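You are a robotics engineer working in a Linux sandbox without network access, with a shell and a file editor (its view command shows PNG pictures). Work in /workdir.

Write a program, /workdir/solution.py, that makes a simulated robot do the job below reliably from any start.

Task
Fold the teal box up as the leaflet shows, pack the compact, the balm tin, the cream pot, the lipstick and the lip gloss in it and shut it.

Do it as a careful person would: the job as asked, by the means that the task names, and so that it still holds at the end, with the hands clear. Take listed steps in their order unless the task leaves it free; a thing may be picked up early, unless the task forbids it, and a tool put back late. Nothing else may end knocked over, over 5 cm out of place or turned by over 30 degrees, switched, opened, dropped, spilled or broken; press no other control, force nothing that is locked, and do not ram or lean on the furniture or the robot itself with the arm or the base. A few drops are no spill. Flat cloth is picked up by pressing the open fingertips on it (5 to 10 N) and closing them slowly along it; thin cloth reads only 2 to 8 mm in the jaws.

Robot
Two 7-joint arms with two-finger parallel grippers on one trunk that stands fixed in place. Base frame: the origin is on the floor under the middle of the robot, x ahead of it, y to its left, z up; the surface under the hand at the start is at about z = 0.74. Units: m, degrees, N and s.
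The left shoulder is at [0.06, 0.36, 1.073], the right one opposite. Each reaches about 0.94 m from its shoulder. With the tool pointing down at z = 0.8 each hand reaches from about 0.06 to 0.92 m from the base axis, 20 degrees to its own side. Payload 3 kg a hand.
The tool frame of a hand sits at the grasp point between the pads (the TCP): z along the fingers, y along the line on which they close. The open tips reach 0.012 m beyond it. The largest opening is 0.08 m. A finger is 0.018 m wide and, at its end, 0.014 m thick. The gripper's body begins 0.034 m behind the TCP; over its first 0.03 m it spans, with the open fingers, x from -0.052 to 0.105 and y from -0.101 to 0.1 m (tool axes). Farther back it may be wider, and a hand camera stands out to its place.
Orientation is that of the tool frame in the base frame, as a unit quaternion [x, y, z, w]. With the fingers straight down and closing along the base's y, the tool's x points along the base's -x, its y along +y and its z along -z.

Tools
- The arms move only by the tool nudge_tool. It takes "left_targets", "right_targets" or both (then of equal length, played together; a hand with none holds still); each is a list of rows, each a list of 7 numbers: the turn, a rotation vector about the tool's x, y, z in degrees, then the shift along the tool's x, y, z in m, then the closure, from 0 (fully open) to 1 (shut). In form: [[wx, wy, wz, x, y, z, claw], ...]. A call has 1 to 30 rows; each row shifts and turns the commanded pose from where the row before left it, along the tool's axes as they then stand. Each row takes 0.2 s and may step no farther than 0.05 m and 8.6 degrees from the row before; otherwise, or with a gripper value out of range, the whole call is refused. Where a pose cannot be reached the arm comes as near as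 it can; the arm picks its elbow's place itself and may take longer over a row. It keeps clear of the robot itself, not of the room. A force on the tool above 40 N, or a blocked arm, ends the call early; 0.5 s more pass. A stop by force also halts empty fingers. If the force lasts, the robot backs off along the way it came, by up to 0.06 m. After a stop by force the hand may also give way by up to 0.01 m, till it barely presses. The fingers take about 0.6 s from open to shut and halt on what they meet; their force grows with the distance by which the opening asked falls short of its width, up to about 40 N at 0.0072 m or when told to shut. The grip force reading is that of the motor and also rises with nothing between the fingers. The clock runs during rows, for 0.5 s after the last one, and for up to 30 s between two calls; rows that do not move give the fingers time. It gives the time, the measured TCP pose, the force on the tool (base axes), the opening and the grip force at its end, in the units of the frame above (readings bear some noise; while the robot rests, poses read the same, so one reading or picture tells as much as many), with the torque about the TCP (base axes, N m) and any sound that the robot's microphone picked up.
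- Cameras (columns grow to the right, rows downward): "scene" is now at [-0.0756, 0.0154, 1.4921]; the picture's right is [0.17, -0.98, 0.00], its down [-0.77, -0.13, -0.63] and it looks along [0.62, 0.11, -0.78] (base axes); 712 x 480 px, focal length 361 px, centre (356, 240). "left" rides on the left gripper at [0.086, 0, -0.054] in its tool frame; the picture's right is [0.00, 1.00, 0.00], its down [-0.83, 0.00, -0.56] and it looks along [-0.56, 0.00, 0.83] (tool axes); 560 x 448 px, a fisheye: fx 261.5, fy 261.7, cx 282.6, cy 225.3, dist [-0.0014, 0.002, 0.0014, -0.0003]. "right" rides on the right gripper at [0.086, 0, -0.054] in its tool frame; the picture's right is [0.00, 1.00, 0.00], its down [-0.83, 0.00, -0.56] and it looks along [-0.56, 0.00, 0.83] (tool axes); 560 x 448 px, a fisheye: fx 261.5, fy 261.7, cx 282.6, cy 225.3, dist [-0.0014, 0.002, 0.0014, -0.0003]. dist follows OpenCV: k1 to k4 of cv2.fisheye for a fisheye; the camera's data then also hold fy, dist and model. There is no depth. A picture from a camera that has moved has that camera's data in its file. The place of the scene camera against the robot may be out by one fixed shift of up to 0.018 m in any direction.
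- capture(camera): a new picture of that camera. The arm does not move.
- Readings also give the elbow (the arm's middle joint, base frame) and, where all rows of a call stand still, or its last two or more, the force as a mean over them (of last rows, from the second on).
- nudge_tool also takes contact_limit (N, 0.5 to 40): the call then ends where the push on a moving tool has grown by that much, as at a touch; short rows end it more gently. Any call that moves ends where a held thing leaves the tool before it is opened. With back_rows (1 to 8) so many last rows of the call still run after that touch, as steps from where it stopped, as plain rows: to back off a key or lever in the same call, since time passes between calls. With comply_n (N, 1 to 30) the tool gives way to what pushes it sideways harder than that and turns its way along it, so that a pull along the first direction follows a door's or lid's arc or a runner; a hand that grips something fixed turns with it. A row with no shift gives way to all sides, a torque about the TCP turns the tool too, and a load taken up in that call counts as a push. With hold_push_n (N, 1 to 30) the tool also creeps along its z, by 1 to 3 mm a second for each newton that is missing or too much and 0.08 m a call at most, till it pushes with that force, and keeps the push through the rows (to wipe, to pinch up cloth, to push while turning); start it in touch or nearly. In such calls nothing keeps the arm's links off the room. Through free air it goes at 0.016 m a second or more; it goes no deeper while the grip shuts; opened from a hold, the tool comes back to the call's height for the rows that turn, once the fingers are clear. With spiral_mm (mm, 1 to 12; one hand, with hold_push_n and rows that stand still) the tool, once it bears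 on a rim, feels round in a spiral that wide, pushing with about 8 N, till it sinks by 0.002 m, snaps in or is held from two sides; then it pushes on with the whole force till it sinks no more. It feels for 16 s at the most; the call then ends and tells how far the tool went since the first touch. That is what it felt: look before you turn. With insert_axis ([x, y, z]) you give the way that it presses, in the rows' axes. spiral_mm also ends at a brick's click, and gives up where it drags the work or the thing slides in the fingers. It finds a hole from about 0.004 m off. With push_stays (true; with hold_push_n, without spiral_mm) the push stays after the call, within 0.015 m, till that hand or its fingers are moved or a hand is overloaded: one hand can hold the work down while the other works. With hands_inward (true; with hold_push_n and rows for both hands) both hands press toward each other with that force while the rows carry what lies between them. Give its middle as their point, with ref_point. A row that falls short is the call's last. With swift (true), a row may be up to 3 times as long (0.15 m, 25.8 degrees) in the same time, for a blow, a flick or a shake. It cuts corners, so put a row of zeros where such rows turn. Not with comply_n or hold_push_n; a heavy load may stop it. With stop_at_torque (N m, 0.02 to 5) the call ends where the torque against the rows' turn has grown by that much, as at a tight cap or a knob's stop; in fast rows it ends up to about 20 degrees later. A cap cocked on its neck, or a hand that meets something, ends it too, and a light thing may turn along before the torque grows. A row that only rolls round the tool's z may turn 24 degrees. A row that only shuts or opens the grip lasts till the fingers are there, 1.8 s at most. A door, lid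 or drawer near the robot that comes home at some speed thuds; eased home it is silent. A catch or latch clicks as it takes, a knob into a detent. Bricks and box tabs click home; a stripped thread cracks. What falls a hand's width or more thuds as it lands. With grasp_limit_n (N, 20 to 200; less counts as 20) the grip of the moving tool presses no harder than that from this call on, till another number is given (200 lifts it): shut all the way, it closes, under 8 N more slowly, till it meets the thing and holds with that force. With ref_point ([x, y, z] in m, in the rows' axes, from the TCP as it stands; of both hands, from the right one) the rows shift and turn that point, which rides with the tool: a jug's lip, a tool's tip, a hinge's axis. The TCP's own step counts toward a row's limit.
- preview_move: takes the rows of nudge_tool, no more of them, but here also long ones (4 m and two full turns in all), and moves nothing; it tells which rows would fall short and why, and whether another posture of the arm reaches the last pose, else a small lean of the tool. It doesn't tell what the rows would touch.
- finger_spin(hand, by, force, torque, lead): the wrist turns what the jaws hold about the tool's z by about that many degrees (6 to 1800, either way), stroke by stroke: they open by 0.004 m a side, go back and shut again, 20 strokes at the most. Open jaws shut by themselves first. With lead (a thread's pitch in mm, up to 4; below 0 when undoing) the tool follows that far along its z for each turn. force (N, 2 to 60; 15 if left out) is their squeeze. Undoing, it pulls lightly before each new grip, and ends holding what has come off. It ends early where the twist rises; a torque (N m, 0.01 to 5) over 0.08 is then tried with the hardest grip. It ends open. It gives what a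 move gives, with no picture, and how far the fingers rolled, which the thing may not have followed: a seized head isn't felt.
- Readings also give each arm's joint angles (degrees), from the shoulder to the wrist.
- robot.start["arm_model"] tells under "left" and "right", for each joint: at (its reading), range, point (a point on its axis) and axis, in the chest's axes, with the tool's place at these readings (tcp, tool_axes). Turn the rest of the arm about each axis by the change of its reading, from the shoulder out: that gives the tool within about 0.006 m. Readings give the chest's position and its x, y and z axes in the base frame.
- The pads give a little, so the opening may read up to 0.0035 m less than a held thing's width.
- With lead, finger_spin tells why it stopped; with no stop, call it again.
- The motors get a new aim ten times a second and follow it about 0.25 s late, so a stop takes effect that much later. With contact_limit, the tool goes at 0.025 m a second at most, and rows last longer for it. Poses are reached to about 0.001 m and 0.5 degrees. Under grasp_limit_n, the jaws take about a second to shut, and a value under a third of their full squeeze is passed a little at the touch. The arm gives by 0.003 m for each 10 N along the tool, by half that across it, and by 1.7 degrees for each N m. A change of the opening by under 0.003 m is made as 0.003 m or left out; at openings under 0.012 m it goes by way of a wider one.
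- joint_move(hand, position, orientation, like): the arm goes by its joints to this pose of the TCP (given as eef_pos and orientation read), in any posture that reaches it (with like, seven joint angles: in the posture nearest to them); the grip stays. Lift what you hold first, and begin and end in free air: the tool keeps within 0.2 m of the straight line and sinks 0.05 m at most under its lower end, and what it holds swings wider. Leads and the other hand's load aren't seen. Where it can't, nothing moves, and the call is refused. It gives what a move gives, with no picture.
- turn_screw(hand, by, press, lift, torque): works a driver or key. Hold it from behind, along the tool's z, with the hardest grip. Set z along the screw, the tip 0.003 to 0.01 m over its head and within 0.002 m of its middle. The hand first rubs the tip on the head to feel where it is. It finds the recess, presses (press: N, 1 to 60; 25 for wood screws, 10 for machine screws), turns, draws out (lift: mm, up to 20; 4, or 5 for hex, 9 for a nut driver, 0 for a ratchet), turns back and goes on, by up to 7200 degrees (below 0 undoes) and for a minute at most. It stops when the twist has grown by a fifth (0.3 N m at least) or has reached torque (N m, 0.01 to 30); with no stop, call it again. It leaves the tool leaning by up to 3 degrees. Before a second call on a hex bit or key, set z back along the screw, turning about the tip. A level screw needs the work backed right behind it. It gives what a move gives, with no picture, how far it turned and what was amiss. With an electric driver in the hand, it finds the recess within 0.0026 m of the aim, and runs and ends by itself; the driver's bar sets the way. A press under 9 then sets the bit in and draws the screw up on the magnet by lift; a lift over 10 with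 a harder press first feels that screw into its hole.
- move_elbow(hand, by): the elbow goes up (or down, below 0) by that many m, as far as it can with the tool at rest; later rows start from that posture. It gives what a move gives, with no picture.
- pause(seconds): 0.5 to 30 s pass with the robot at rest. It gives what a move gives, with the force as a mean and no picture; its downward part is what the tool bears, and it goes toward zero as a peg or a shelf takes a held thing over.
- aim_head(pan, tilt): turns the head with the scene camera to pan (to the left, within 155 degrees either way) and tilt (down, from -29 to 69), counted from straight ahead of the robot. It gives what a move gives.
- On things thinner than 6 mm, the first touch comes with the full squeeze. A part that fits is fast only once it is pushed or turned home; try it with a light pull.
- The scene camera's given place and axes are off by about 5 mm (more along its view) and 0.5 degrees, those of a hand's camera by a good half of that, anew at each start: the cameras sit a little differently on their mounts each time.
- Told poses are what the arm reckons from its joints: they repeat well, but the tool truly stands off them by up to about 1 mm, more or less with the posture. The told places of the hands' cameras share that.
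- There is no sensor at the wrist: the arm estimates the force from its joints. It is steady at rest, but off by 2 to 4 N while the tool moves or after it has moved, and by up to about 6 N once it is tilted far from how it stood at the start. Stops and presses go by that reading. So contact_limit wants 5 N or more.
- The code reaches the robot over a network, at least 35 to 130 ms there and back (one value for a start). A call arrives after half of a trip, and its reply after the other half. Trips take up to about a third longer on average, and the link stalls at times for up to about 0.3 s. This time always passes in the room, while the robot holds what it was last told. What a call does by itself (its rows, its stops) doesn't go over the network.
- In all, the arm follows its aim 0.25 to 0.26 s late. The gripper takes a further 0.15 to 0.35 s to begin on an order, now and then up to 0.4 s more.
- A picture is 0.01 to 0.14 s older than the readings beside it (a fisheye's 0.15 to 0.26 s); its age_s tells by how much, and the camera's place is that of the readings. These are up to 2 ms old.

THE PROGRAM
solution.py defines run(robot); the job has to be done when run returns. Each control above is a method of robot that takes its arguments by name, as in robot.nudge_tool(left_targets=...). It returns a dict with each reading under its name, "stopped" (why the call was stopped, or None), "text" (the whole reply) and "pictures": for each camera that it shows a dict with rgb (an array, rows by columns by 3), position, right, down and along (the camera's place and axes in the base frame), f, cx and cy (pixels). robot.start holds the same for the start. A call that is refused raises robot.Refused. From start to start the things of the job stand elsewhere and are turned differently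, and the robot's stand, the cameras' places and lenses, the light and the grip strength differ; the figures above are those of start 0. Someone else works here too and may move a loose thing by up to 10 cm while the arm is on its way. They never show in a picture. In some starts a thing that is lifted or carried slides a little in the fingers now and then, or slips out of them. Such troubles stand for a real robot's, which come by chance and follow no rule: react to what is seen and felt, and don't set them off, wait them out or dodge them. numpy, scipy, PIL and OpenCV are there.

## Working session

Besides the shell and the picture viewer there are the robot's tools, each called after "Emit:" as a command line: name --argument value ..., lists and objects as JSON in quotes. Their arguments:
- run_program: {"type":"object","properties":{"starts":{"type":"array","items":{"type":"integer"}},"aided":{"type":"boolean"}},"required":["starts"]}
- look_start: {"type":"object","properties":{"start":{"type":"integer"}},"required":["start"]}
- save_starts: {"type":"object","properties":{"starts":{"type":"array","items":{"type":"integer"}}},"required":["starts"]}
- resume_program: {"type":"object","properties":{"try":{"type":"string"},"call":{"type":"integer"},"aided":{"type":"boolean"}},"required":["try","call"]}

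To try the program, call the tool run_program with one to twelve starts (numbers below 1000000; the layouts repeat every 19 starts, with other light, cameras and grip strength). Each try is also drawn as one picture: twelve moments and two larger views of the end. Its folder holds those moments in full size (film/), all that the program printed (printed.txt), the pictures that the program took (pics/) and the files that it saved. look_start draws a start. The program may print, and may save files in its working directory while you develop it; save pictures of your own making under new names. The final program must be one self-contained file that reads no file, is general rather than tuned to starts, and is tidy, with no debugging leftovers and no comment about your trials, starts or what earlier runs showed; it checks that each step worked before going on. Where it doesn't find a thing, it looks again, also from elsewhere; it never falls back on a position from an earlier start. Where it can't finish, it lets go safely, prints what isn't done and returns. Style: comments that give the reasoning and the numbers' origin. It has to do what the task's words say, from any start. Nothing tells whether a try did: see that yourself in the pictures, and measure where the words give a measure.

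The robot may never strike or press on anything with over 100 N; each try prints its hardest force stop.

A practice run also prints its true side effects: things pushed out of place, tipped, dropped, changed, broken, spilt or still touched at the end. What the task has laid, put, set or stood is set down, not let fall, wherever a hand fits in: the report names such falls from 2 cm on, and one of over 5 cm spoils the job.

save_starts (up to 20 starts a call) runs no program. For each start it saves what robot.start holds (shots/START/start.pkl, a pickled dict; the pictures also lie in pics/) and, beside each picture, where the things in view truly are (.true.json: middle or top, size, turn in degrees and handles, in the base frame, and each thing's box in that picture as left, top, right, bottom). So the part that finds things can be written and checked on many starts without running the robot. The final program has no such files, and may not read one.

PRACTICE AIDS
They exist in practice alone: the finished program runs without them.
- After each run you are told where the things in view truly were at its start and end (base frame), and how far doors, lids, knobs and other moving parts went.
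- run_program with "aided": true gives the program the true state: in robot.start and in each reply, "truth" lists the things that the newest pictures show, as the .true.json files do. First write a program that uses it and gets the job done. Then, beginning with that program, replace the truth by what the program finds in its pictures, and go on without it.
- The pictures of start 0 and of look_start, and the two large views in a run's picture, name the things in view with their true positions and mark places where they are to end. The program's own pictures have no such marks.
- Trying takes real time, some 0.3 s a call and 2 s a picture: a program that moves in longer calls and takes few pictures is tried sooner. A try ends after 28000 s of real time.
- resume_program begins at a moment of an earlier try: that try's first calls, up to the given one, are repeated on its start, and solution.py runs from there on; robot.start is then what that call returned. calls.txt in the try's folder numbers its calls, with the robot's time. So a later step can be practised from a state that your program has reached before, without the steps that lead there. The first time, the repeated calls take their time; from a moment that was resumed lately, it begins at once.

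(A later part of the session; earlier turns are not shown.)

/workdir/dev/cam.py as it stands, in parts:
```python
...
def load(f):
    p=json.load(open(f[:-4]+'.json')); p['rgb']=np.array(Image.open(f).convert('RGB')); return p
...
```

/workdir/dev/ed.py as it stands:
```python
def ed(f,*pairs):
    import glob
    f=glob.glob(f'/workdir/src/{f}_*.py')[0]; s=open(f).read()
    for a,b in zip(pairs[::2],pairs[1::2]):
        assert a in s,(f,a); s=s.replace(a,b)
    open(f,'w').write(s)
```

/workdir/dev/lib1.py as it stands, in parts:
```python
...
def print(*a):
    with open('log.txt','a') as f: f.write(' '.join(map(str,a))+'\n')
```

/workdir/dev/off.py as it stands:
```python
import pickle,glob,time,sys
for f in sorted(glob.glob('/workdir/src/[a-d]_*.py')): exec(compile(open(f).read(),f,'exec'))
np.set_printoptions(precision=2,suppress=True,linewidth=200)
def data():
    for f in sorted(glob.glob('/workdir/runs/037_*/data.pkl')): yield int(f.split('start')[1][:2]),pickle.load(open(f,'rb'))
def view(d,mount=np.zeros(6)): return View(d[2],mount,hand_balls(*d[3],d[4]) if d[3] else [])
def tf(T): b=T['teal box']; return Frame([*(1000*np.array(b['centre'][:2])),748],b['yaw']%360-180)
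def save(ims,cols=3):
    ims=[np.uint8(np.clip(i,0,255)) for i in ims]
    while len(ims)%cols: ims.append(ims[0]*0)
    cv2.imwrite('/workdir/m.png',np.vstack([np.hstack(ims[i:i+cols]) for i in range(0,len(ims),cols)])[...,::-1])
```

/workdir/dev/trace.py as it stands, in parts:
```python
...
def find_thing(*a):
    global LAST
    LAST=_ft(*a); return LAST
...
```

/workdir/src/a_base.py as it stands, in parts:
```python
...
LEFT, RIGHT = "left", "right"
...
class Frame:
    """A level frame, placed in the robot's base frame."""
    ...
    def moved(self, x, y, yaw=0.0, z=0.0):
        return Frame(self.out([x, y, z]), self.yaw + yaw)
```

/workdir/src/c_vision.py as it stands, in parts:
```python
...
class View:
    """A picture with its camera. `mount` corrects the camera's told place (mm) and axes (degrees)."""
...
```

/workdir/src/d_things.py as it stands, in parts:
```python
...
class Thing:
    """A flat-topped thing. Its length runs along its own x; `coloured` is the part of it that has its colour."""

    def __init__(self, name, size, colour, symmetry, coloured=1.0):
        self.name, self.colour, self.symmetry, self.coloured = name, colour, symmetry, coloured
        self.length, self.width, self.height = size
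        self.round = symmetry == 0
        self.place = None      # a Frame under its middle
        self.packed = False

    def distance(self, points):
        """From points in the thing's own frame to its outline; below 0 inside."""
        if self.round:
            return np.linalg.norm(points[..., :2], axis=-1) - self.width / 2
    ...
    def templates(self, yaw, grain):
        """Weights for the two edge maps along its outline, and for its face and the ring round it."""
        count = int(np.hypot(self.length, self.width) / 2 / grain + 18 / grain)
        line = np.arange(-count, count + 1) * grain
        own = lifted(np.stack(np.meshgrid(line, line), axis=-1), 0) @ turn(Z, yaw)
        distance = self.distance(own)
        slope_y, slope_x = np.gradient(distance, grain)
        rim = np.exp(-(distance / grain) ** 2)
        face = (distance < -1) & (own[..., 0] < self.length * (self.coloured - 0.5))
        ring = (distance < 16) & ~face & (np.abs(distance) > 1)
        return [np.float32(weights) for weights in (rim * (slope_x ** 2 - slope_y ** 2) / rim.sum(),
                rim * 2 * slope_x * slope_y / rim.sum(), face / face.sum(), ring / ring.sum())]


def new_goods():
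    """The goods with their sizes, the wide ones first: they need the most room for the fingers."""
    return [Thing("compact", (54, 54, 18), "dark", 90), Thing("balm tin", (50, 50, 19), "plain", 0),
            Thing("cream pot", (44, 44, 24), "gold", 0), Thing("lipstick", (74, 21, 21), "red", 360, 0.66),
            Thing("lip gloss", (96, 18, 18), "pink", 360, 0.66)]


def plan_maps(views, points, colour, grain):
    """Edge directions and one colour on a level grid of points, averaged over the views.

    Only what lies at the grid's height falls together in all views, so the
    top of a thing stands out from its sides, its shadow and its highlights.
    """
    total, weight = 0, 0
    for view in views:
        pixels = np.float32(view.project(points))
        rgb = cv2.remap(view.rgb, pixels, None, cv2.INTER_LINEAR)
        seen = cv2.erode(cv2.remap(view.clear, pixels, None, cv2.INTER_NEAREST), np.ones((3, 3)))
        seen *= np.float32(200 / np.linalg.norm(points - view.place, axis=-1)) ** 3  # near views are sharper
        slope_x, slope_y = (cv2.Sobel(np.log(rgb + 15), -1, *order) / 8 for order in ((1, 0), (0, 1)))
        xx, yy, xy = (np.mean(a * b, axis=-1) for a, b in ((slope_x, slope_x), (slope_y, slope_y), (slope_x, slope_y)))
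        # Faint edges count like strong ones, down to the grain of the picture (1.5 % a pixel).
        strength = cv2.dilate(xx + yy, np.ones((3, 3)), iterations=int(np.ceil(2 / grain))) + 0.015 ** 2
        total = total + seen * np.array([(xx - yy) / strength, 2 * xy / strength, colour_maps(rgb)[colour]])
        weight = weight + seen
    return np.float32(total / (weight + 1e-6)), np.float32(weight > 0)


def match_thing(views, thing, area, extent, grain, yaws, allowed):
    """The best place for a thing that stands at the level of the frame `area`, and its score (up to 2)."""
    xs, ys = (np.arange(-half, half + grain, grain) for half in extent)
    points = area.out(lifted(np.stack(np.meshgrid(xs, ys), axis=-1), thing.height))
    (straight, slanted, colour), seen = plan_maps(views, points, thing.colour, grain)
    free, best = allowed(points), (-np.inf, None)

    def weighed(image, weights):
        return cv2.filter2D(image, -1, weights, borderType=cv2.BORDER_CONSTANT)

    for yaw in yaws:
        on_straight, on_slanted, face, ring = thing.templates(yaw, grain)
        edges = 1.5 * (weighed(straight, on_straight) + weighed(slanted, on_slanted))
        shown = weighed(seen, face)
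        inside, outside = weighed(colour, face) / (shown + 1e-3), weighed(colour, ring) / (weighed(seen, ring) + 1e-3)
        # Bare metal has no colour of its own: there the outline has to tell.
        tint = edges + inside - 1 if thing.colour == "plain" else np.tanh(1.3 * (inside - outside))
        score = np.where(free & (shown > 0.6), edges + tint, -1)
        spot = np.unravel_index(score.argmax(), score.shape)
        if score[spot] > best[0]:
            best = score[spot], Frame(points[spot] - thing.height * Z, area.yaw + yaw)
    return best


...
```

```bash
cd /workdir && grep -v '~' runs/040_start34/log.txt | cut -c1-150 | sed -n '34,200p'; grep '~' runs/040_start34/log.txt | sed -n '16,36p' | cut -c1-120
```

```text
  119 fit q0.99 d[-0.6,-0.5],-0.4 err[-0.5,-0.5],0.3 pin
  121 bear r True 3.6 -3.3 15.0
DONE 136 315s fold_ears lbe=84 lfe=84 ls=89 rbe=84 rfe=84 rs=88
  148 spot compact True 1.35 [73.0,466.2,0.0] err[-1.0,-1.2],1.0
  148 spot cream pot True 1.66 [154.9,367.2,0.0] err[-0.4,-1.2],22.0
  148 spot lipstick True 1.35 [269.4,344.6,-6.0] err[-4.1,-1.1],-1.0
  148 spot balm tin True 1.77 [46.8,248.9,0.0] err[0.2,-0.2],-10.0
  148 spot lip gloss True 1.59 [-79.5,233.9,0.0] err[-0.2,0.3],0.0
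  152 fit q0.98 d[-0.1,-0.2],0.2 err[-0.7,0.3],-0.5 fold_front_wall
  156 fit q0.97 d[-1.2,0.2],-0.4 err[0.2,-0.5],0.1 lift_edge
  156 angle front 0
  159 bear l True 0.5 -1.5 5.7
  163 angle front 27
   ! 169 stopped in row 4 (left hand): the held thing left the tool [-24.5,69.7,11.4] [102.4,-40.6,28.7]
   ! 175 heard: click,click [-23.3,72.4,7.6] [102.5,-40.3,28.6]
DONE 184 397s fold_front_wall fw=90 iw=91 lbe=84 lfe=90 ls=90 rbe=84 rfe=90 rs=89 wt=88
  187 fit q0.99 d[1.1,-1.9],0.4 err[0.2,-0.4],-0.5 pin
  189 bear l True 5.1 -2.0 10.0
  192 fit q1.00 d[1.1,-0.8],-0.0 err[1.3,-0.2],-0.5 lift_edge
  192 angle ('wing',1) 3
  195 bear r True 1.2 -1.5 3.8
  199 angle ('wing',1) 36
  206 fit q0.99 d[0.8,-0.7],-0.6 err[0.1,0.1],-0.1 fold_wing
  206 angle ('wing',1) 104
DONE 207 447s fold_wing fw=90 iw=91 lbe=84 lfe=90 llw=103 ls=90 rbe=84 rfe=90 rs=89 wt=88
  211 fit q0.97 d[-0.7,-0.5],0.2 err[-0.6,-0.4],0.1 arrange
  drag to [615.8,-133.6] [-15.0,-30.0]
  217 fit q0.99 d[1.5,1.3],0.1 err[0.3,-0.2],0.1 pin
  219 bear l True 5.0 -1.9 11.0
  222 fit q0.99 d[-1.1,-1.0],0.2 err[-0.9,-1.2],0.3 lift_edge
  222 angle ('wing',-1) 0
  225 bear r True 1.0 -1.5 5.7
  229 angle ('wing',-1) 36
  236 fit q0.99 d[-0.0,0.5],0.8 err[0.1,-0.8],0.1 fold_wing
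  236 angle ('wing',-1) 106
DONE 237 510s fold_wing fw=90 iw=91 lbe=84 lfe=90 llw=102 ls=90 rbe=84 rfe=90 rlw=102 rs=90 wt=88
  240 fit q0.98 d[-0.0,-0.1],0.0 err[0.1,-0.9],0.2 pin
  242 bear l True 5.0 -1.9 10.9
  245 fit q0.91 d[0.2,0.0],0.1 err[0.3,-0.9],0.2 lift_edge
  245 angle tuck 3
  248 bear r True 1.0 -1.5 3.8
  252 angle tuck 36
  260 fit q0.96 d[-0.8,-0.4],0.3 err[-0.4,-1.3],-0.4 fold_tuck
  260 angle tuck 54
DONE 261 553s fold_tuck fw=90 iw=91 lbe=84 lfe=90 llw=102 ls=90 lf=52 rbe=84 rfe=90 rlw=102 rs=90 wt=88
  265 fit q0.93 d[0.9,0.5],-0.4 err[0.4,-0.7],-0.8 arrange
  drag to [590.8,-123.6] [-40.0,-20.0]
  271 fit q1.00 d[0.1,1.1],0.3 err[-0.1,-0.4],0.3 pin_front_wall
  273 bear l True 56.8 54.2 4.4
  283 angle back 36
  286 angle back 30
DONE 286 600s raise_back_wall bw=34 fw=90 iw=91 lbe=85 lfe=90 llw=101 ls=89 lf=52 rbe=85 rfe=90 rlw=102 rs=89 wt=88
  289 fit q1.00 d[-0.1,-0.4],0.1 err[-0.1,0.1],0.4 pack
  292 spot compact True 1.46 [72.3,419.3,0.0] err[5.1,5.0],-1.0
  295 spot compact True 1.34 [65.1,414.3,0.0] err[-2.1,-0.1],1.0
  302 fit q0.97 d[1.1,-0.0],-0.1 err[1.0,0.1],0.3 traced
   ! 304 stopped in row 25 (left hand): force changed by as much as was asked [36.7,30.1,9.9] [49.0,-329.5,190.3]
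  309 spot compact True 1.29 [36.7,37.7,0.0] err[0.4,-0.0],-0.7
DONE 309 636s pack compact
  312 fit q1.00 d[-1.0,-0.2],0.1 err[-0.1,-0.1],0.4 pack
  315 spot balm tin True 1.30 [35.4,197.2,0.0] err[-0.2,0.4],-10.0
  318 spot balm tin True 1.59 [35.0,197.6,0.0] err[-0.6,0.8],-10.0
  325 fit q0.81 d[-0.4,1.3],-0.0 err[-0.5,1.2],0.4 traced
   ! 327 stopped in row 26 (left hand): force changed by as much as was asked [51.8,-28.3,9.6] [49.8,-330.6,190.3]
  332 spot balm tin True 1.61 [51.4,-27.9,0.0] err[0.2,-1.4],-25.6
DONE 332 670s pack balm tin
  335 fit q1.00 d[0.3,-1.0],0.1 err[-0.2,0.2],0.5 pack
  338 spot cream pot True 1.61 [147.1,313.6,0.0] err[0.2,-1.0],22.0
  341 spot cream pot True 1.67 [146.1,313.8,0.0] err[-0.8,-0.8],22.0
  348 fit q0.98 d[-0.3,0.0],-0.1 err[-0.5,0.2],0.3 traced
   ! 350 stopped in row 26 (left hand): force changed by as much as was asked [-43.2,37.4,8.6] [50.4,-329.7,190.4]
  355 spot cream pot True 1.71 [-42.4,37.2,0.0] err[0.9,-0.9],7.3
DONE 355 705s pack cream pot
  358 fit q0.98 d[0.3,-0.1],0.1 err[-0.1,0.1],0.5 pack
  361 spot lipstick True 1.60 [261.0,290.2,-6.0] err[-3.4,0.4],-1.0
  364 spot lipstick True 1.44 [260.6,291.0,-6.0] err[-3.8,1.2],-1.0
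   ! 370 stopped in row 19 (left hand): force changed by as much as was asked [147.1,288.7,10.4] [49.2,-329.5,190.5]
  375 spot lipstick True 1.70 [149.9,286.2,0.0] err[-0.5,-0.6],0.5
  378 spot lipstick True 1.66 [149.8,286.7,0.0] err[-0.6,-0.0],0.5
  385 fit q0.99 d[0.6,1.4],0.1 err[0.5,1.5],0.6 traced
   ! 387 stopped in row 26 (left hand): force changed by as much as was asked [-52.5,-27.3,8.9] [47.8,-331.0,190.5]
  392 spot lipstick True 1.77 [-52.1,-28.8,0.0] err[-0.3,-1.9],-0.4
DONE 392 769s pack lipstick
  395 fit q0.99 d[-0.5,-1.2],-0.1 err[-0.0,0.3],0.5 pack
  398 spot lip gloss True 1.63 [-90.0,184.0,0.0] err[0.4,0.5],0.0
  401 spot lip gloss True 1.65 [-90.7,182.7,0.0] err[-0.3,-0.7],0.0
  408 fit q0.98 d[0.6,1.1],-0.1 err[0.5,1.4],0.4 traced
   ! 410 stopped in row 25 (left hand): force changed by as much as was asked [-5.2,-16.1,10.1] [49.3,-330.7,190.5]
  415 spot lip gloss True 1.62 [-4.4,-15.8,0.0] err[0.2,-0.5],0.4
DONE 415 811s pack lip gloss
  418 fit q1.00 d[-0.5,-1.2],-0.0 err[-0.0,0.2],0.3 pin_front_wall
  420 bear l True 57.7 54.7 3.2
  440 angle lid 92
DONE 440 866s shut bw=88 fw=90 iw=91 lbe=90 lfe=90 llw=101 ls=89 l=92 lf=88 rbe=90 rfe=90 rlw=102 rs=89 wt=88
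LATER bw=88 fw=90 iw=91 lbe=90 lfe=90 llw=101 ls=89 l=92 lf=88 rbe=90 rfe=90 rlw=102 rs=89 wt=88
LATER bw=88 fw=90 iw=91 lbe=90 lfe=90 llw=101 ls=89 l=92 lf=88 rbe=90 rfe=90 rlw=102 rs=89 wt=88
    ~ 166 l [-23.7,60.0,11.9] 34.3 [2,-1,1] fw=90 iw=45 wt=102
    ~ 167 l [-24.3,62.7,11.2] 24.2 [-1,1,-1] fw=90 iw=54 wt=102
    ~ 168 l [-24.6,66.5,11.6] 17.2 [-1,2,0] fw=89 iw=74 wt=92
    ~ 169 l [-24.5,69.7,11.4] 13.3 [0,0,-1] fw=90 iw=105 wt=74
    ~ 170 l [-24.4,69.8,11.5] 13.3 [0,0,-1] fw=90 iw=105 wt=73
    ~ 171 l [-23.4,73.1,12.5] 7.0 [2,-3,-1] fw=90 iw=102 wt=78
    ~ 172 l [-23.4,72.5,11.3] 7.0 [3,-3,1] fw=90 iw=98 wt=82
    ~ 173 l [-23.3,72.4,8.5] 7.0 [0,-2,1] fw=90 iw=96 wt=84
    ~ 174 l [-23.5,72.5,7.7] 7.0 [-1,-2,3] fw=90 iw=92 wt=88
    ~ 175 l [-23.3,72.4,7.6] 7.0 [-2,-1,5] fw=90 iw=92 wt=88
    ~ 176 l [-23.9,72.4,70.2] 30.0 [1,1,-1] fw=90 iw=91 wt=88
    ~ 177 l [0.3,72.9,20.2] 23.8 [1,1,-1] fw=90 iw=91 wt=88
    ~ 178 l [0.3,72.2,20.5] 6.6 [2,-2,-1] fw=90 iw=92 wt=88
    ~ 179 l [-0.4,73.0,63.4] 23.8 [0,0,-1] fw=90 iw=91 wt=88
    ~ 180 l [0.0,70.0,67.4] 0.0 [0,1,-1] fw=90 iw=91 wt=88
    ~ 181 r [102.7,-41.2,28.6] 21.8 [0,1,0] fw=90 iw=91 wt=88
    ~ 182 l [-0.0,110.4,99.9] 0.0 [0,0,0] fw=90 iw=91 wt=88
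    ~ 183 l [-40.5,250.3,200.2] 0.0 [0,2,-1] fw=90 iw=91 wt=88
    ~ 184 r [49.5,-330.0,190.1] 21.8 [0,0,0] fw=90 iw=91 wt=88
    ~ 416 l [-20.0,89.4,140.0] 49.9 [0,1,-2] bw=34 fw=90 iw=91 lf=52 wt=88
    ~ 419 l [-19.9,69.9,57.7] 0.0 [0,2,1] bw=34 fw=90 iw=91 lf=52 wt=88
```

```bash
cd /workdir && ls runs/040_start34/pics | grep png | tr '\n' ' ' | cut -c1-1500; grep capture runs/040_start34/calls.txt | awk '{print NR":"$1}' | tr '\n' ' '; cat dev/crop.py; cat /tmp/t4.py
```

```text
000_left.png 000_right.png 000_scene.png 002_scene.png 011_left.png 015_left.png 019_left.png 022_left.png 026_left.png 029_left.png 033_left.png 036_left.png 041_right.png 045_right.png 049_right.png 052_right.png 056_right.png 062_left.png 071_left.png 081_right.png 087_left.png 094_left.png 100_right.png 109_right.png 117_left.png 122_left.png 147_right.png 170_left.png 173_left.png 177_left.png 180_left.png 184_right.png 189_left.png 196_left.png 222_left.png 228_right.png 235_right.png 243_left.png 248_left.png 255_left.png 260_right.png 267_right.png 275_left.png 280_left.png 285_right.png 292_right.png 301_left.png 306_left.png 312_left.png 325_scene.png 328_left.png 331_left.png 334_left.png 337_left.png 344_left.png 352_left.png 355_left.png 358_left.png 361_left.png 368_left.png 376_left.png 379_left.png 382_left.png 385_left.png 392_left.png 400_left.png 403_left.png 406_left.png 409_left.png 420_left.png 424_left.png 431_left.png 438_left.png 441_left.png 444_left.png 448_left.png 455_left.png 462_left.png 465_left.png 489_left.png 491_scene.png 494_scene.png 497_left.png 
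1:2 2:9 3:12 4:15 5:18 6:21 7:24 8:27 9:30 10:34 11:37 12:40 13:43 14:46 15:51 16:58 17:65 18:70 19:76 20:81 21:88 22:95 23:99 24:119 25:139 26:142 27:145 28:148 29:152 30:156 31:163 32:187 33:192 34:199 35:206 36:211 37:217 38:222 39:229 40:236 41:240 42:245 43:252 44:260 45:265 46:271 47:283 48:286 49:289 50:292 51:295 52:302 53:309 54:312 55:315 56:318 57:325 58:332 59:335 60:338 61:341 62:348 63:355 64:358 65:361 66:364 67:375 68:378 69:385 70:392 71:395 72:398 73:401 74:408 75:415 76:418 77:440 78:442 79:445 80:448 import sys
from PIL import Image
# usage: crop.py cols scale x0,y0,x1,y1 files...
cols,sc=int(sys.argv[1]),float(sys.argv[2]); b=tuple(map(int,sys.argv[3].split(',')))
ims=[Image.open(f).convert('RGB').crop(b).resize((int((b[2]-b[0])*sc),int((b[3]-b[1])*sc)),Image.BICUBIC) for f in sys.argv[4:]]
w,h=ims[0].size; W=Image.new('RGB',(w*cols,h*((len(ims)+cols-1)//cols)))
for i,im in enumerate(ims): W.paste(im,(w*(i%cols),h*(i//cols)))
W.save('/workdir/m.png')
exec(open('/workdir/dev/off.py').read())
def big(g):
    b=Thing('',(130,130,0),'',0); b.place=g.place; return b
M=pickle.load(open('/tmp/M.pkl','rb'))
for s,D in data():
    T={}
    for d in D: T.update(d[5])
    V={i:view(D[i],M[s,LEFT]) for i in range(4,20)}; box=tf(T); t0=time.time()
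    board=find_board([V[i] for i in range(4,10)],box); print(s,'board',board.place.origin[:2]-1000*np.array(T['kit board']['centre'][:2]),round(board.place.yaw,1),T['kit board']['yaw'],round(time.time()-t0,1))
    G=new_goods(); done=[]; o=''
    for k in (3,0,2,4,1):
        g=G[k]; t=T[g.name]; c=1000*np.array(t['centre'])
        def e(r): return f"{r[0]:.2f}/{np.linalg.norm((r[1].origin-c)[:2]):.1f}"+('' if g.round else f"/{(r[1].yaw-t['yaw']+45)%90-45:.0f}")
        r=find_thing([V[i] for i in (4,7,8,9)],g,board,box.moved(30,320),(290,200),done); g.place=r[1]
        r0=find_thing([V[i] for i in (4,7,8,9)],g,board,box.moved(30,320),(290,200),done+[big(g)])
        r2=find_thing([V[10+2*k],V[11+2*k]],g,board,Frame(c),(150,150),done); r1=find_thing([V[10+2*k]],g,board,Frame(c),(150,150),done); done.append(g)
        o+=f"  {g.name[-5:]}{'*' if board.distance_from(c)>-3 else ''} ({r0[0]:.2f}) {e(r)} {e(r2)} {e(r1)}"
    print(o,round(time.time()-t0,1))
```

```bash
cd /workdir && python dev/crop.py 3 1.6 160,40,420,330 runs/040_start34/pics/{334,337,352}_left.png
```

```text
(no output)
```

View /workdir/m.png

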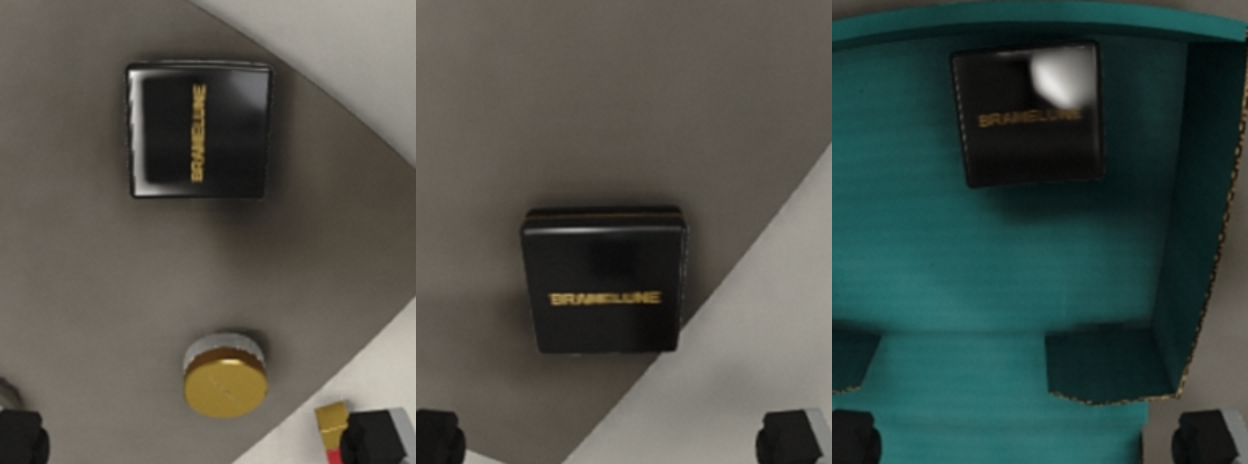

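```bash
cd /workdir && ls /tmp/M.pkl && cat > /tmp/t5.py <<'E'
exec(open('/workdir/dev/off.py').read())
import json
from PIL import Image
M=pickle.load(open('/tmp/M.pkl','rb'))
cases=[]
for s,D in data():
    T={}
    for d in D: T.update(d[5])
    V={i:view(D[i],M[s,LEFT]) for i in (4,7,8,9,10,11)}; box=tf(T)
    board=Thing("board", (880, 340, 0), "dark", 180); board.place=Frame([*(1000*np.array(T['kit board']['centre'][:2])),748],90)
    cases.append((s,[V[i] for i in (4,7,8,9)],V[10],V[11],board,1000*np.array(T['compact']['centre'])))
st=pickle.load(open('/workdir/runs/040_start34/state10.pkl','rb'))
def ld(n):
    p=json.load(open(f'/workdir/runs/040_start34/pics/{n}_left.json')); p['rgb']=np.array(Image.open(f'/workdir/runs/040_start34/pics/{n}_left.png').convert('RGB')); return View(p,st['mounts'][LEFT],[])
board=Thing("board", (880, 340, 0), "dark", 180); board.place=Frame(st['board']['place']['origin'],90)
cases.append((340,[ld(n) for n in (170,173,177,180)],ld(334),ld(337),board,1000*np.array(st['T']['compact']['centre']) if 'T' in st else st['goods'][0]['place']['origin']+[1,1.2,0]))
cm=colour_maps
def variant(k):
    global colour_maps
    def f(rgb):
        m=cm(rgb)
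        if k: 
            n=int(k/(0.8 if rgb.shape[0]==131 else 2))|1
            m['dark']=cv2.morphologyEx(m['dark'],cv2.MORPH_CLOSE,cv2.getStructuringElement(cv2.MORPH_ELLIPSE,(n,n)))
        return m
    colour_maps=f
for k in (0,10,16):
    variant(k); print('k',k)
    for s,S,a,b,board,c in cases:
        g=new_goods()[0]; big=Thing('',(130,130,0),'',0); big.place=Frame(c)
        e=lambda r:f"{r[0]:.2f}/{np.linalg.norm((r[1].origin-c)[:2]):.1f}"
        print(s,'fp %.2f'%find_thing(S,g,board,board.place.moved(260,-50),(240,240),[big])[0],'%.2f'%find_thing([a],g,board,Frame(c),(132,132),[big])[0],e(find_thing(S,g,board,board.place.moved(260,-50),(240,240),[])),*[e(find_thing(v,g,board,Frame(c),(132,132),[])) for v in ([a],[b],[a,b])])
E
time python /tmp/t5.py
```

```text
/tmp/M.pkl
k 0
21 fp 0.98 0.99 1.51/1.7 1.47/3.7 1.66/2.0 1.55/2.0
22 fp 0.93 1.05 1.58/4.1 1.62/2.1 1.45/2.0 1.54/2.1
24 fp 0.81 0.70 1.41/4.1 1.52/5.4 1.26/3.9 1.20/4.8
25 fp 0.86 1.09 1.52/3.3 1.25/3.7 1.26/3.5 1.19/3.2
27 fp 0.95 0.50 1.51/3.0 1.55/3.2 1.39/4.5 1.30/3.9
32 fp 0.69 0.68 1.31/1.5 1.34/3.3 1.15/2.8 1.19/2.8
34 fp 0.71 1.04 1.60/3.4 1.41/2.7 1.20/2.0 1.25/1.8
35 fp 0.87 0.82 1.28/2.6 1.44/4.2 1.13/2.8 1.23/2.8
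36 fp 0.88 0.63 1.40/3.3 1.30/3.1 1.20/2.5 1.18/2.5
38 fp 0.94 0.61 1.24/0.8 1.29/3.9 1.34/3.6 1.18/2.0
340 fp 0.68 1.03 1.35/1.6 1.45/6.3 1.36/2.8 1.32/2.9
k 10
21 fp 1.02 0.99 1.53/1.7 1.50/3.7 1.68/2.0 1.58/2.0
22 fp 0.96 1.04 1.62/4.1 1.64/2.1 1.50/2.0 1.58/2.1
24 fp 0.81 0.70 1.49/4.1 1.58/5.4 1.34/3.9 1.28/4.8
25 fp 0.85 1.09 1.58/3.3 1.32/3.7 1.32/3.5 1.26/3.2
27 fp 0.96 0.49 1.56/3.0 1.59/3.2 1.45/4.5 1.36/3.9
32 fp 0.69 0.72 1.38/1.5 1.40/3.3 1.23/2.8 1.27/2.5
34 fp 0.72 1.04 1.64/3.4 1.47/2.7 1.27/2.0 1.32/1.8
35 fp 0.89 0.82 1.37/2.6 1.49/4.2 1.21/2.8 1.31/2.8
36 fp 0.92 0.64 1.44/3.3 1.35/3.1 1.26/2.5 1.25/2.0
38 fp 0.98 0.66 1.33/0.8 1.38/3.9 1.42/3.6 1.28/2.0
340 fp 0.72 1.04 1.41/1.6 1.50/6.3 1.39/2.8 1.37/2.8
k 16
21 fp 1.01 1.00 1.54/1.7 1.50/3.7 1.68/2.0 1.58/2.0
22 fp 0.92 1.03 1.63/4.1 1.64/2.1 1.49/2.0 1.57/2.1
24 fp 0.81 0.69 1.50/4.1 1.58/5.4 1.36/3.9 1.30/4.8
25 fp 0.83 1.08 1.59/3.3 1.33/3.7 1.35/3.5 1.28/3.2
27 fp 0.97 0.50 1.57/3.0 1.60/3.2 1.47/4.5 1.37/3.9
32 fp 0.69 0.75 1.40/1.5 1.40/3.3 1.27/2.8 1.29/2.5
34 fp 0.72 1.04 1.64/3.4 1.47/2.7 1.29/2.0 1.34/1.8
35 fp 0.87 0.82 1.41/2.6 1.50/4.2 1.25/2.8 1.32/2.8
36 fp 0.91 0.65 1.44/3.3 1.38/3.1 1.29/2.5 1.28/2.0
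38 fp 0.96 0.71 1.34/0.8 1.40/3.9 1.44/3.6 1.30/2.0
340 fp 0.72 1.04 1.43/1.6 1.51/6.3 1.39/2.8 1.37/2.8
real	2m22.949s
user	2m21.095s
sys	0m0.681s
```

```bash
cd /workdir && python - <<'E'
import json,glob
T=json.load(open(glob.glob('shots/0/pics/*scene*.true.json')[0]))
T=T if isinstance(T,list) else T.get('things',T)
for t in T:
    if t['name'] in('compact','balm tin','cream pot','lipstick','lip gloss'): print(t['name'],t.get('size'))
E
sed -i 's/for k in (0,10,16):/for k in (57,59):/; s/variant(k); print/variant(10); print/; s/g=new_goods()\[0\];/g=new_goods()[0]; g.length=g.width=k;/; s/rgb.shape\[0\]==131/rgb.shape[0] in (135,136,137,138)/' /tmp/t5.py; python /tmp/t5.py
```

```text
compact [0.054, 0.054, 0.018]
balm tin [0.05, 0.05, 0.019]
cream pot [0.044, 0.044, 0.024]
lipstick [0.074, 0.021, 0.021]
lip gloss [0.096, 0.018, 0.018]
k 57
21 fp 1.01 1.09 1.49/3.2 1.41/6.7 1.59/2.2 1.48/2.4
22 fp 0.97 1.19 1.44/5.5 1.48/5.0 1.34/6.5 1.36/4.7
24 fp 0.84 0.66 1.45/6.8 1.41/5.3 1.51/5.0 1.35/4.8
25 fp 0.85 1.14 1.43/5.7 1.57/5.8 1.52/5.4 1.50/5.8
27 fp 0.96 0.47 1.41/3.8 1.57/5.0 1.43/6.7 1.47/4.5
32 fp 0.71 0.70 1.44/3.6 1.75/5.6 1.35/5.0 1.45/4.9
34 fp 0.73 1.04 1.49/6.1 1.65/4.5 1.51/4.4 1.45/4.3
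35 fp 0.77 0.78 1.25/6.6 1.65/6.3 1.48/5.0 1.48/5.7
36 fp 0.92 0.63 1.42/5.1 1.53/5.1 1.47/5.0 1.33/4.9
38 fp 0.98 0.66 1.28/4.1 1.43/4.5 1.51/5.5 1.35/4.0
340 fp 0.70 1.02 1.35/3.6 1.44/4.6 1.61/4.3 1.48/4.4
k 59
21 fp 0.99 1.02 1.45/4.9 1.41/5.3 1.51/9.3 1.45/6.1
22 fp 0.95 1.01 1.39/6.7 1.46/6.3 1.33/5.9 1.37/5.6
24 fp 0.84 0.61 1.44/8.0 1.41/8.0 1.35/5.7 1.21/6.1
25 fp 0.85 0.97 1.43/7.5 1.43/6.4 1.40/6.9 1.37/6.5
27 fp 0.96 0.60 1.43/6.5 1.61/6.3 1.56/7.9 1.49/7.8
32 fp 0.72 0.69 1.35/4.9 1.42/6.2 1.26/6.2 1.33/6.1
34 fp 0.73 1.03 1.53/7.6 1.42/5.6 1.48/5.1 1.42/4.9
35 fp 0.83 0.79 1.26/7.4 1.47/7.5 1.36/5.9 1.35/5.3
36 fp 0.94 0.60 1.41/7.1 1.32/6.3 1.36/5.9 1.25/5.2
38 fp 0.95 0.65 1.35/5.2 1.43/5.9 1.42/6.3 1.32/5.6
340 fp 0.76 1.05 1.39/5.1 1.46/5.2 1.45/5.4 1.34/5.1
```

```bash
cd /workdir && sed -i 's/for k in (57,59):/for k in [int(sys.argv[1])]:/; s/rgb.shape\[0\] in (135,136,137,138)/rgb.shape[0] in range(124,131)/' /tmp/t5.py; (python /tmp/t5.py 52 > /tmp/a & python /tmp/t5.py 50 > /tmp/b; wait); paste /tmp/a /tmp/b; grep -h -i "compact" runs/03[35]_start6/log.txt | head
```

```text
k 52	k 50
21 fp 0.98 0.97 1.50/1.2 1.50/4.1 1.55/3.0 1.43/3.2	21 fp 0.98 0.99 1.49/2.2 1.49/1.6 1.58/3.9 1.53/4.2
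22 fp 0.94 0.97 1.64/4.2 1.66/5.5 1.49/1.7 1.54/2.2	22 fp 0.95 0.93 1.62/1.7 1.62/5.6 1.51/5.3 1.42/1.3
24 fp 0.85 0.76 1.69/3.5 1.53/3.6 1.44/2.5 1.30/2.4	24 fp 0.88 0.77 1.54/3.7 1.58/2.4 1.51/1.3 1.44/2.3
25 fp 0.83 1.00 1.62/2.4 1.57/2.2 1.57/2.0 1.54/2.2	25 fp 0.92 0.97 1.51/1.7 1.44/1.6 1.52/1.5 1.43/1.5
27 fp 0.97 0.49 1.68/1.8 1.56/1.4 1.40/1.7 1.46/1.2	27 fp 0.98 0.49 1.60/1.2 1.63/0.6 1.69/1.5 1.60/1.3
32 fp 0.73 0.72 1.57/1.1 1.68/1.6 1.55/1.3 1.56/1.3	32 fp 0.77 0.73 1.42/1.4 1.61/1.3 1.29/1.3 1.44/1.3
34 fp 0.72 1.03 1.61/3.1 1.60/0.6 1.41/0.3 1.46/0.6	34 fp 0.73 1.04 1.69/2.6 1.62/1.3 1.36/1.3 1.46/0.6
35 fp 0.89 0.84 1.43/3.0 1.60/2.0 1.46/1.4 1.47/1.4	35 fp 0.91 0.82 1.34/1.5 1.66/2.1 1.29/0.7 1.44/2.2
36 fp 0.88 0.59 1.62/1.8 1.48/0.8 1.29/1.1 1.36/1.2	36 fp 0.88 0.63 1.59/1.2 1.55/1.3 1.39/1.5 1.41/1.3
38 fp 0.96 0.66 1.40/0.3 1.44/1.0 1.46/1.1 1.41/0.3	38 fp 0.97 0.74 1.45/1.6 1.47/0.6 1.66/0.9 1.49/0.6
340 fp 0.70 1.06 1.47/1.1 1.50/5.6 1.61/1.1 1.44/1.1	340 fp 0.74 1.03 1.59/2.0 1.47/1.1 1.63/2.0 1.53/1.3
19 407s compact: l[210.4,209.6,6.1] F[-0.1,-0.0,0.0] g53.2 box[-0.0,1.0,1.0],0.0,0 fw=90 iw=90 lfe=90 llw=101 ls=89 l=-1 lf=53 rlw=102 wt=89
[('compact', (array([37.96415685, 30.34341435, 11.        ]), -87.0, array([54., 54., 18.]), 0))]
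19 408s compact: l[210.7,209.5,6.4] F[0.9,-0.5,-0.2] g53.6 box[-0.0,1.0,1.0],0.0,0 fw=90 iw=90 lfe=90 llw=101 ls=89 l=-1 lf=53 rlw=102 wt=89
[('compact', (array([35.9304757 , 31.27300619, 11.        ]), -86.0, array([54., 54., 18.]), 0))]
```

```bash
cd /workdir && python - <<'E'
exec(open('dev/ed.py').read())
ed('d','''    """A flat-topped thing. Its length runs along its own x; `coloured` is the part of it that has its colour."""

    def __init__(self, name, size, colour, symmetry, coloured=1.0):
        self.name, self.colour, self.symmetry, self.coloured = name, colour, symmetry, coloured
''','''    """A flat-topped thing whose length runs along its own x.

    `coloured` is the share of its length that has its colour, `bevel` the rounding
    of its top's edge and `lettering` half the size of the gold print in its middle.
    """

    def __init__(self, name, size, colour, symmetry, coloured=1.0, bevel=0.0, lettering=(0, 0)):
        self.name, self.colour, self.symmetry = name, colour, symmetry
        self.coloured, self.bevel, self.lettering = coloured, bevel, lettering
''',
'''and for its face and the ring round it."""''','''for its face, the ring round it and its lettering."""''',
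'''np.exp(-(distance / grain) ** 2)''','''np.exp(-((distance + self.bevel) / (grain + self.bevel / 2)) ** 2)''',
'''        return [np.float32(weights) for weights in (rim * (slope_x ** 2 - slope_y ** 2) / rim.sum(),
                rim * 2 * slope_x * slope_y / rim.sum(), face / face.sum(), ring / ring.sum())]
''','''        letters = np.all(np.abs(own[..., :2]) < self.lettering, axis=-1)
        rim, face, ring, letters = (weights / max(weights.sum(), 1) for weights in (rim, face, ring, letters))
        return np.float32([rim * (slope_x ** 2 - slope_y ** 2), rim * 2 * slope_x * slope_y, face, ring,
                           letters - face * letters.sum()])
''',
'''[Thing("compact", (54, 54, 18), "dark", 90), Thing("balm tin", (50, 50, 19), "plain", 0),
            Thing("cream pot", (44, 44, 24), "gold", 0), Thing("lipstick", (74, 21, 21), "red", 360, 0.66),
            Thing("lip gloss", (96, 18, 18), "pink", 360, 0.66)]''',
'''[Thing("compact", (54, 54, 18), "dark", 180, bevel=1.4, lettering=(19, 3)),
            Thing("balm tin", (50, 50, 19), "plain", 0),
            Thing("cream pot", (44, 44, 24), "gold", 0),
            Thing("lipstick", (74, 21, 21), "red", 360, coloured=0.66),
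            Thing("lip gloss", (96, 18, 18), "pink", 360, coloured=0.66)]''',
'Edge directions and one colour on','Edge directions, one colour and gold on',
'''        total = total + seen * np.array([(xx - yy) / strength, 2 * xy / strength, colour_maps(rgb)[colour]])
''','''        colours = colour_maps(rgb)
        total = total + seen * np.array([(xx - yy) / strength, 2 * xy / strength, colours[colour], colours["gold"]])
''',
'(straight, slanted, colour), seen','(straight, slanted, colour, gold), seen',
'face, ring = thing.templates','face, ring, letters = thing.templates',
'edges + tint, -1)','edges + tint + weighed(gold, letters), -1)')
E
sed -i 's/variant(10); print/variant(k); print/; s/ g.length=g.width=k;//; s/rgb.shape\[0\] in range(124,131)/rgb.shape[0] in range(129,134)/' /tmp/t5.py; (python /tmp/t5.py 0 > /tmp/a & python /tmp/t5.py 10 > /tmp/b; wait); paste /tmp/a /tmp/b
```

```text
k 0	k 10
21 fp 0.85 0.93 1.55/1.4 1.80/3.7 2.03/0.8 1.81/3.8	21 fp 0.88 0.94 1.58/1.4 1.83/3.7 2.05/0.8 1.84/3.8
22 fp 0.80 0.88 1.48/3.6 1.77/5.2 1.63/4.0 1.66/4.8	22 fp 0.82 0.87 1.52/3.6 1.80/5.2 1.68/4.0 1.69/4.8
24 fp 1.03 0.54 1.76/3.4 1.95/2.8 1.55/1.7 1.64/2.0	24 fp 1.05 0.58 1.84/3.4 2.01/2.8 1.64/1.7 1.72/2.0
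25 fp 1.14 1.26 1.89/2.1 2.02/1.9 2.15/1.9 2.08/1.9	25 fp 1.15 1.30 1.95/2.1 2.09/1.9 2.22/1.9 2.15/1.9
27 fp 0.96 0.48 1.98/1.4 2.03/0.8 1.50/1.3 1.73/1.1	27 fp 0.97 0.48 2.02/1.4 2.08/0.0 1.57/1.3 1.80/1.1
32 fp 0.98 1.27 1.61/0.8 2.05/1.2 1.44/1.2 1.74/1.2	32 fp 0.99 1.28 1.68/0.8 2.11/1.2 1.52/1.2 1.82/1.2
34 fp 0.68 0.97 1.90/2.0 2.00/0.0 1.39/0.0 1.69/0.0	34 fp 0.68 1.03 1.94/2.0 2.06/0.0 1.46/0.0 1.77/0.0
35 fp 0.99 0.75 1.44/2.7 2.03/2.0 1.31/1.3 1.64/1.4	35 fp 1.02 0.75 1.53/2.7 2.09/2.0 1.37/1.4 1.72/1.4
36 fp 0.75 0.52 1.97/0.7 1.82/0.8 1.45/1.1 1.62/1.1	36 fp 0.79 0.52 2.01/0.7 1.88/0.8 1.51/1.1 1.70/1.1
38 fp 0.80 0.90 1.68/1.1 1.70/0.8 1.66/1.2 1.62/0.8	38 fp 0.83 0.84 1.77/1.1 1.80/0.8 1.76/1.2 1.73/0.8
340 fp 0.82 0.91 1.81/1.3 1.82/0.8 2.10/0.8 1.99/0.8	340 fp 0.82 0.72 1.88/1.3 1.95/0.8 2.14/0.8 2.05/0.8
```

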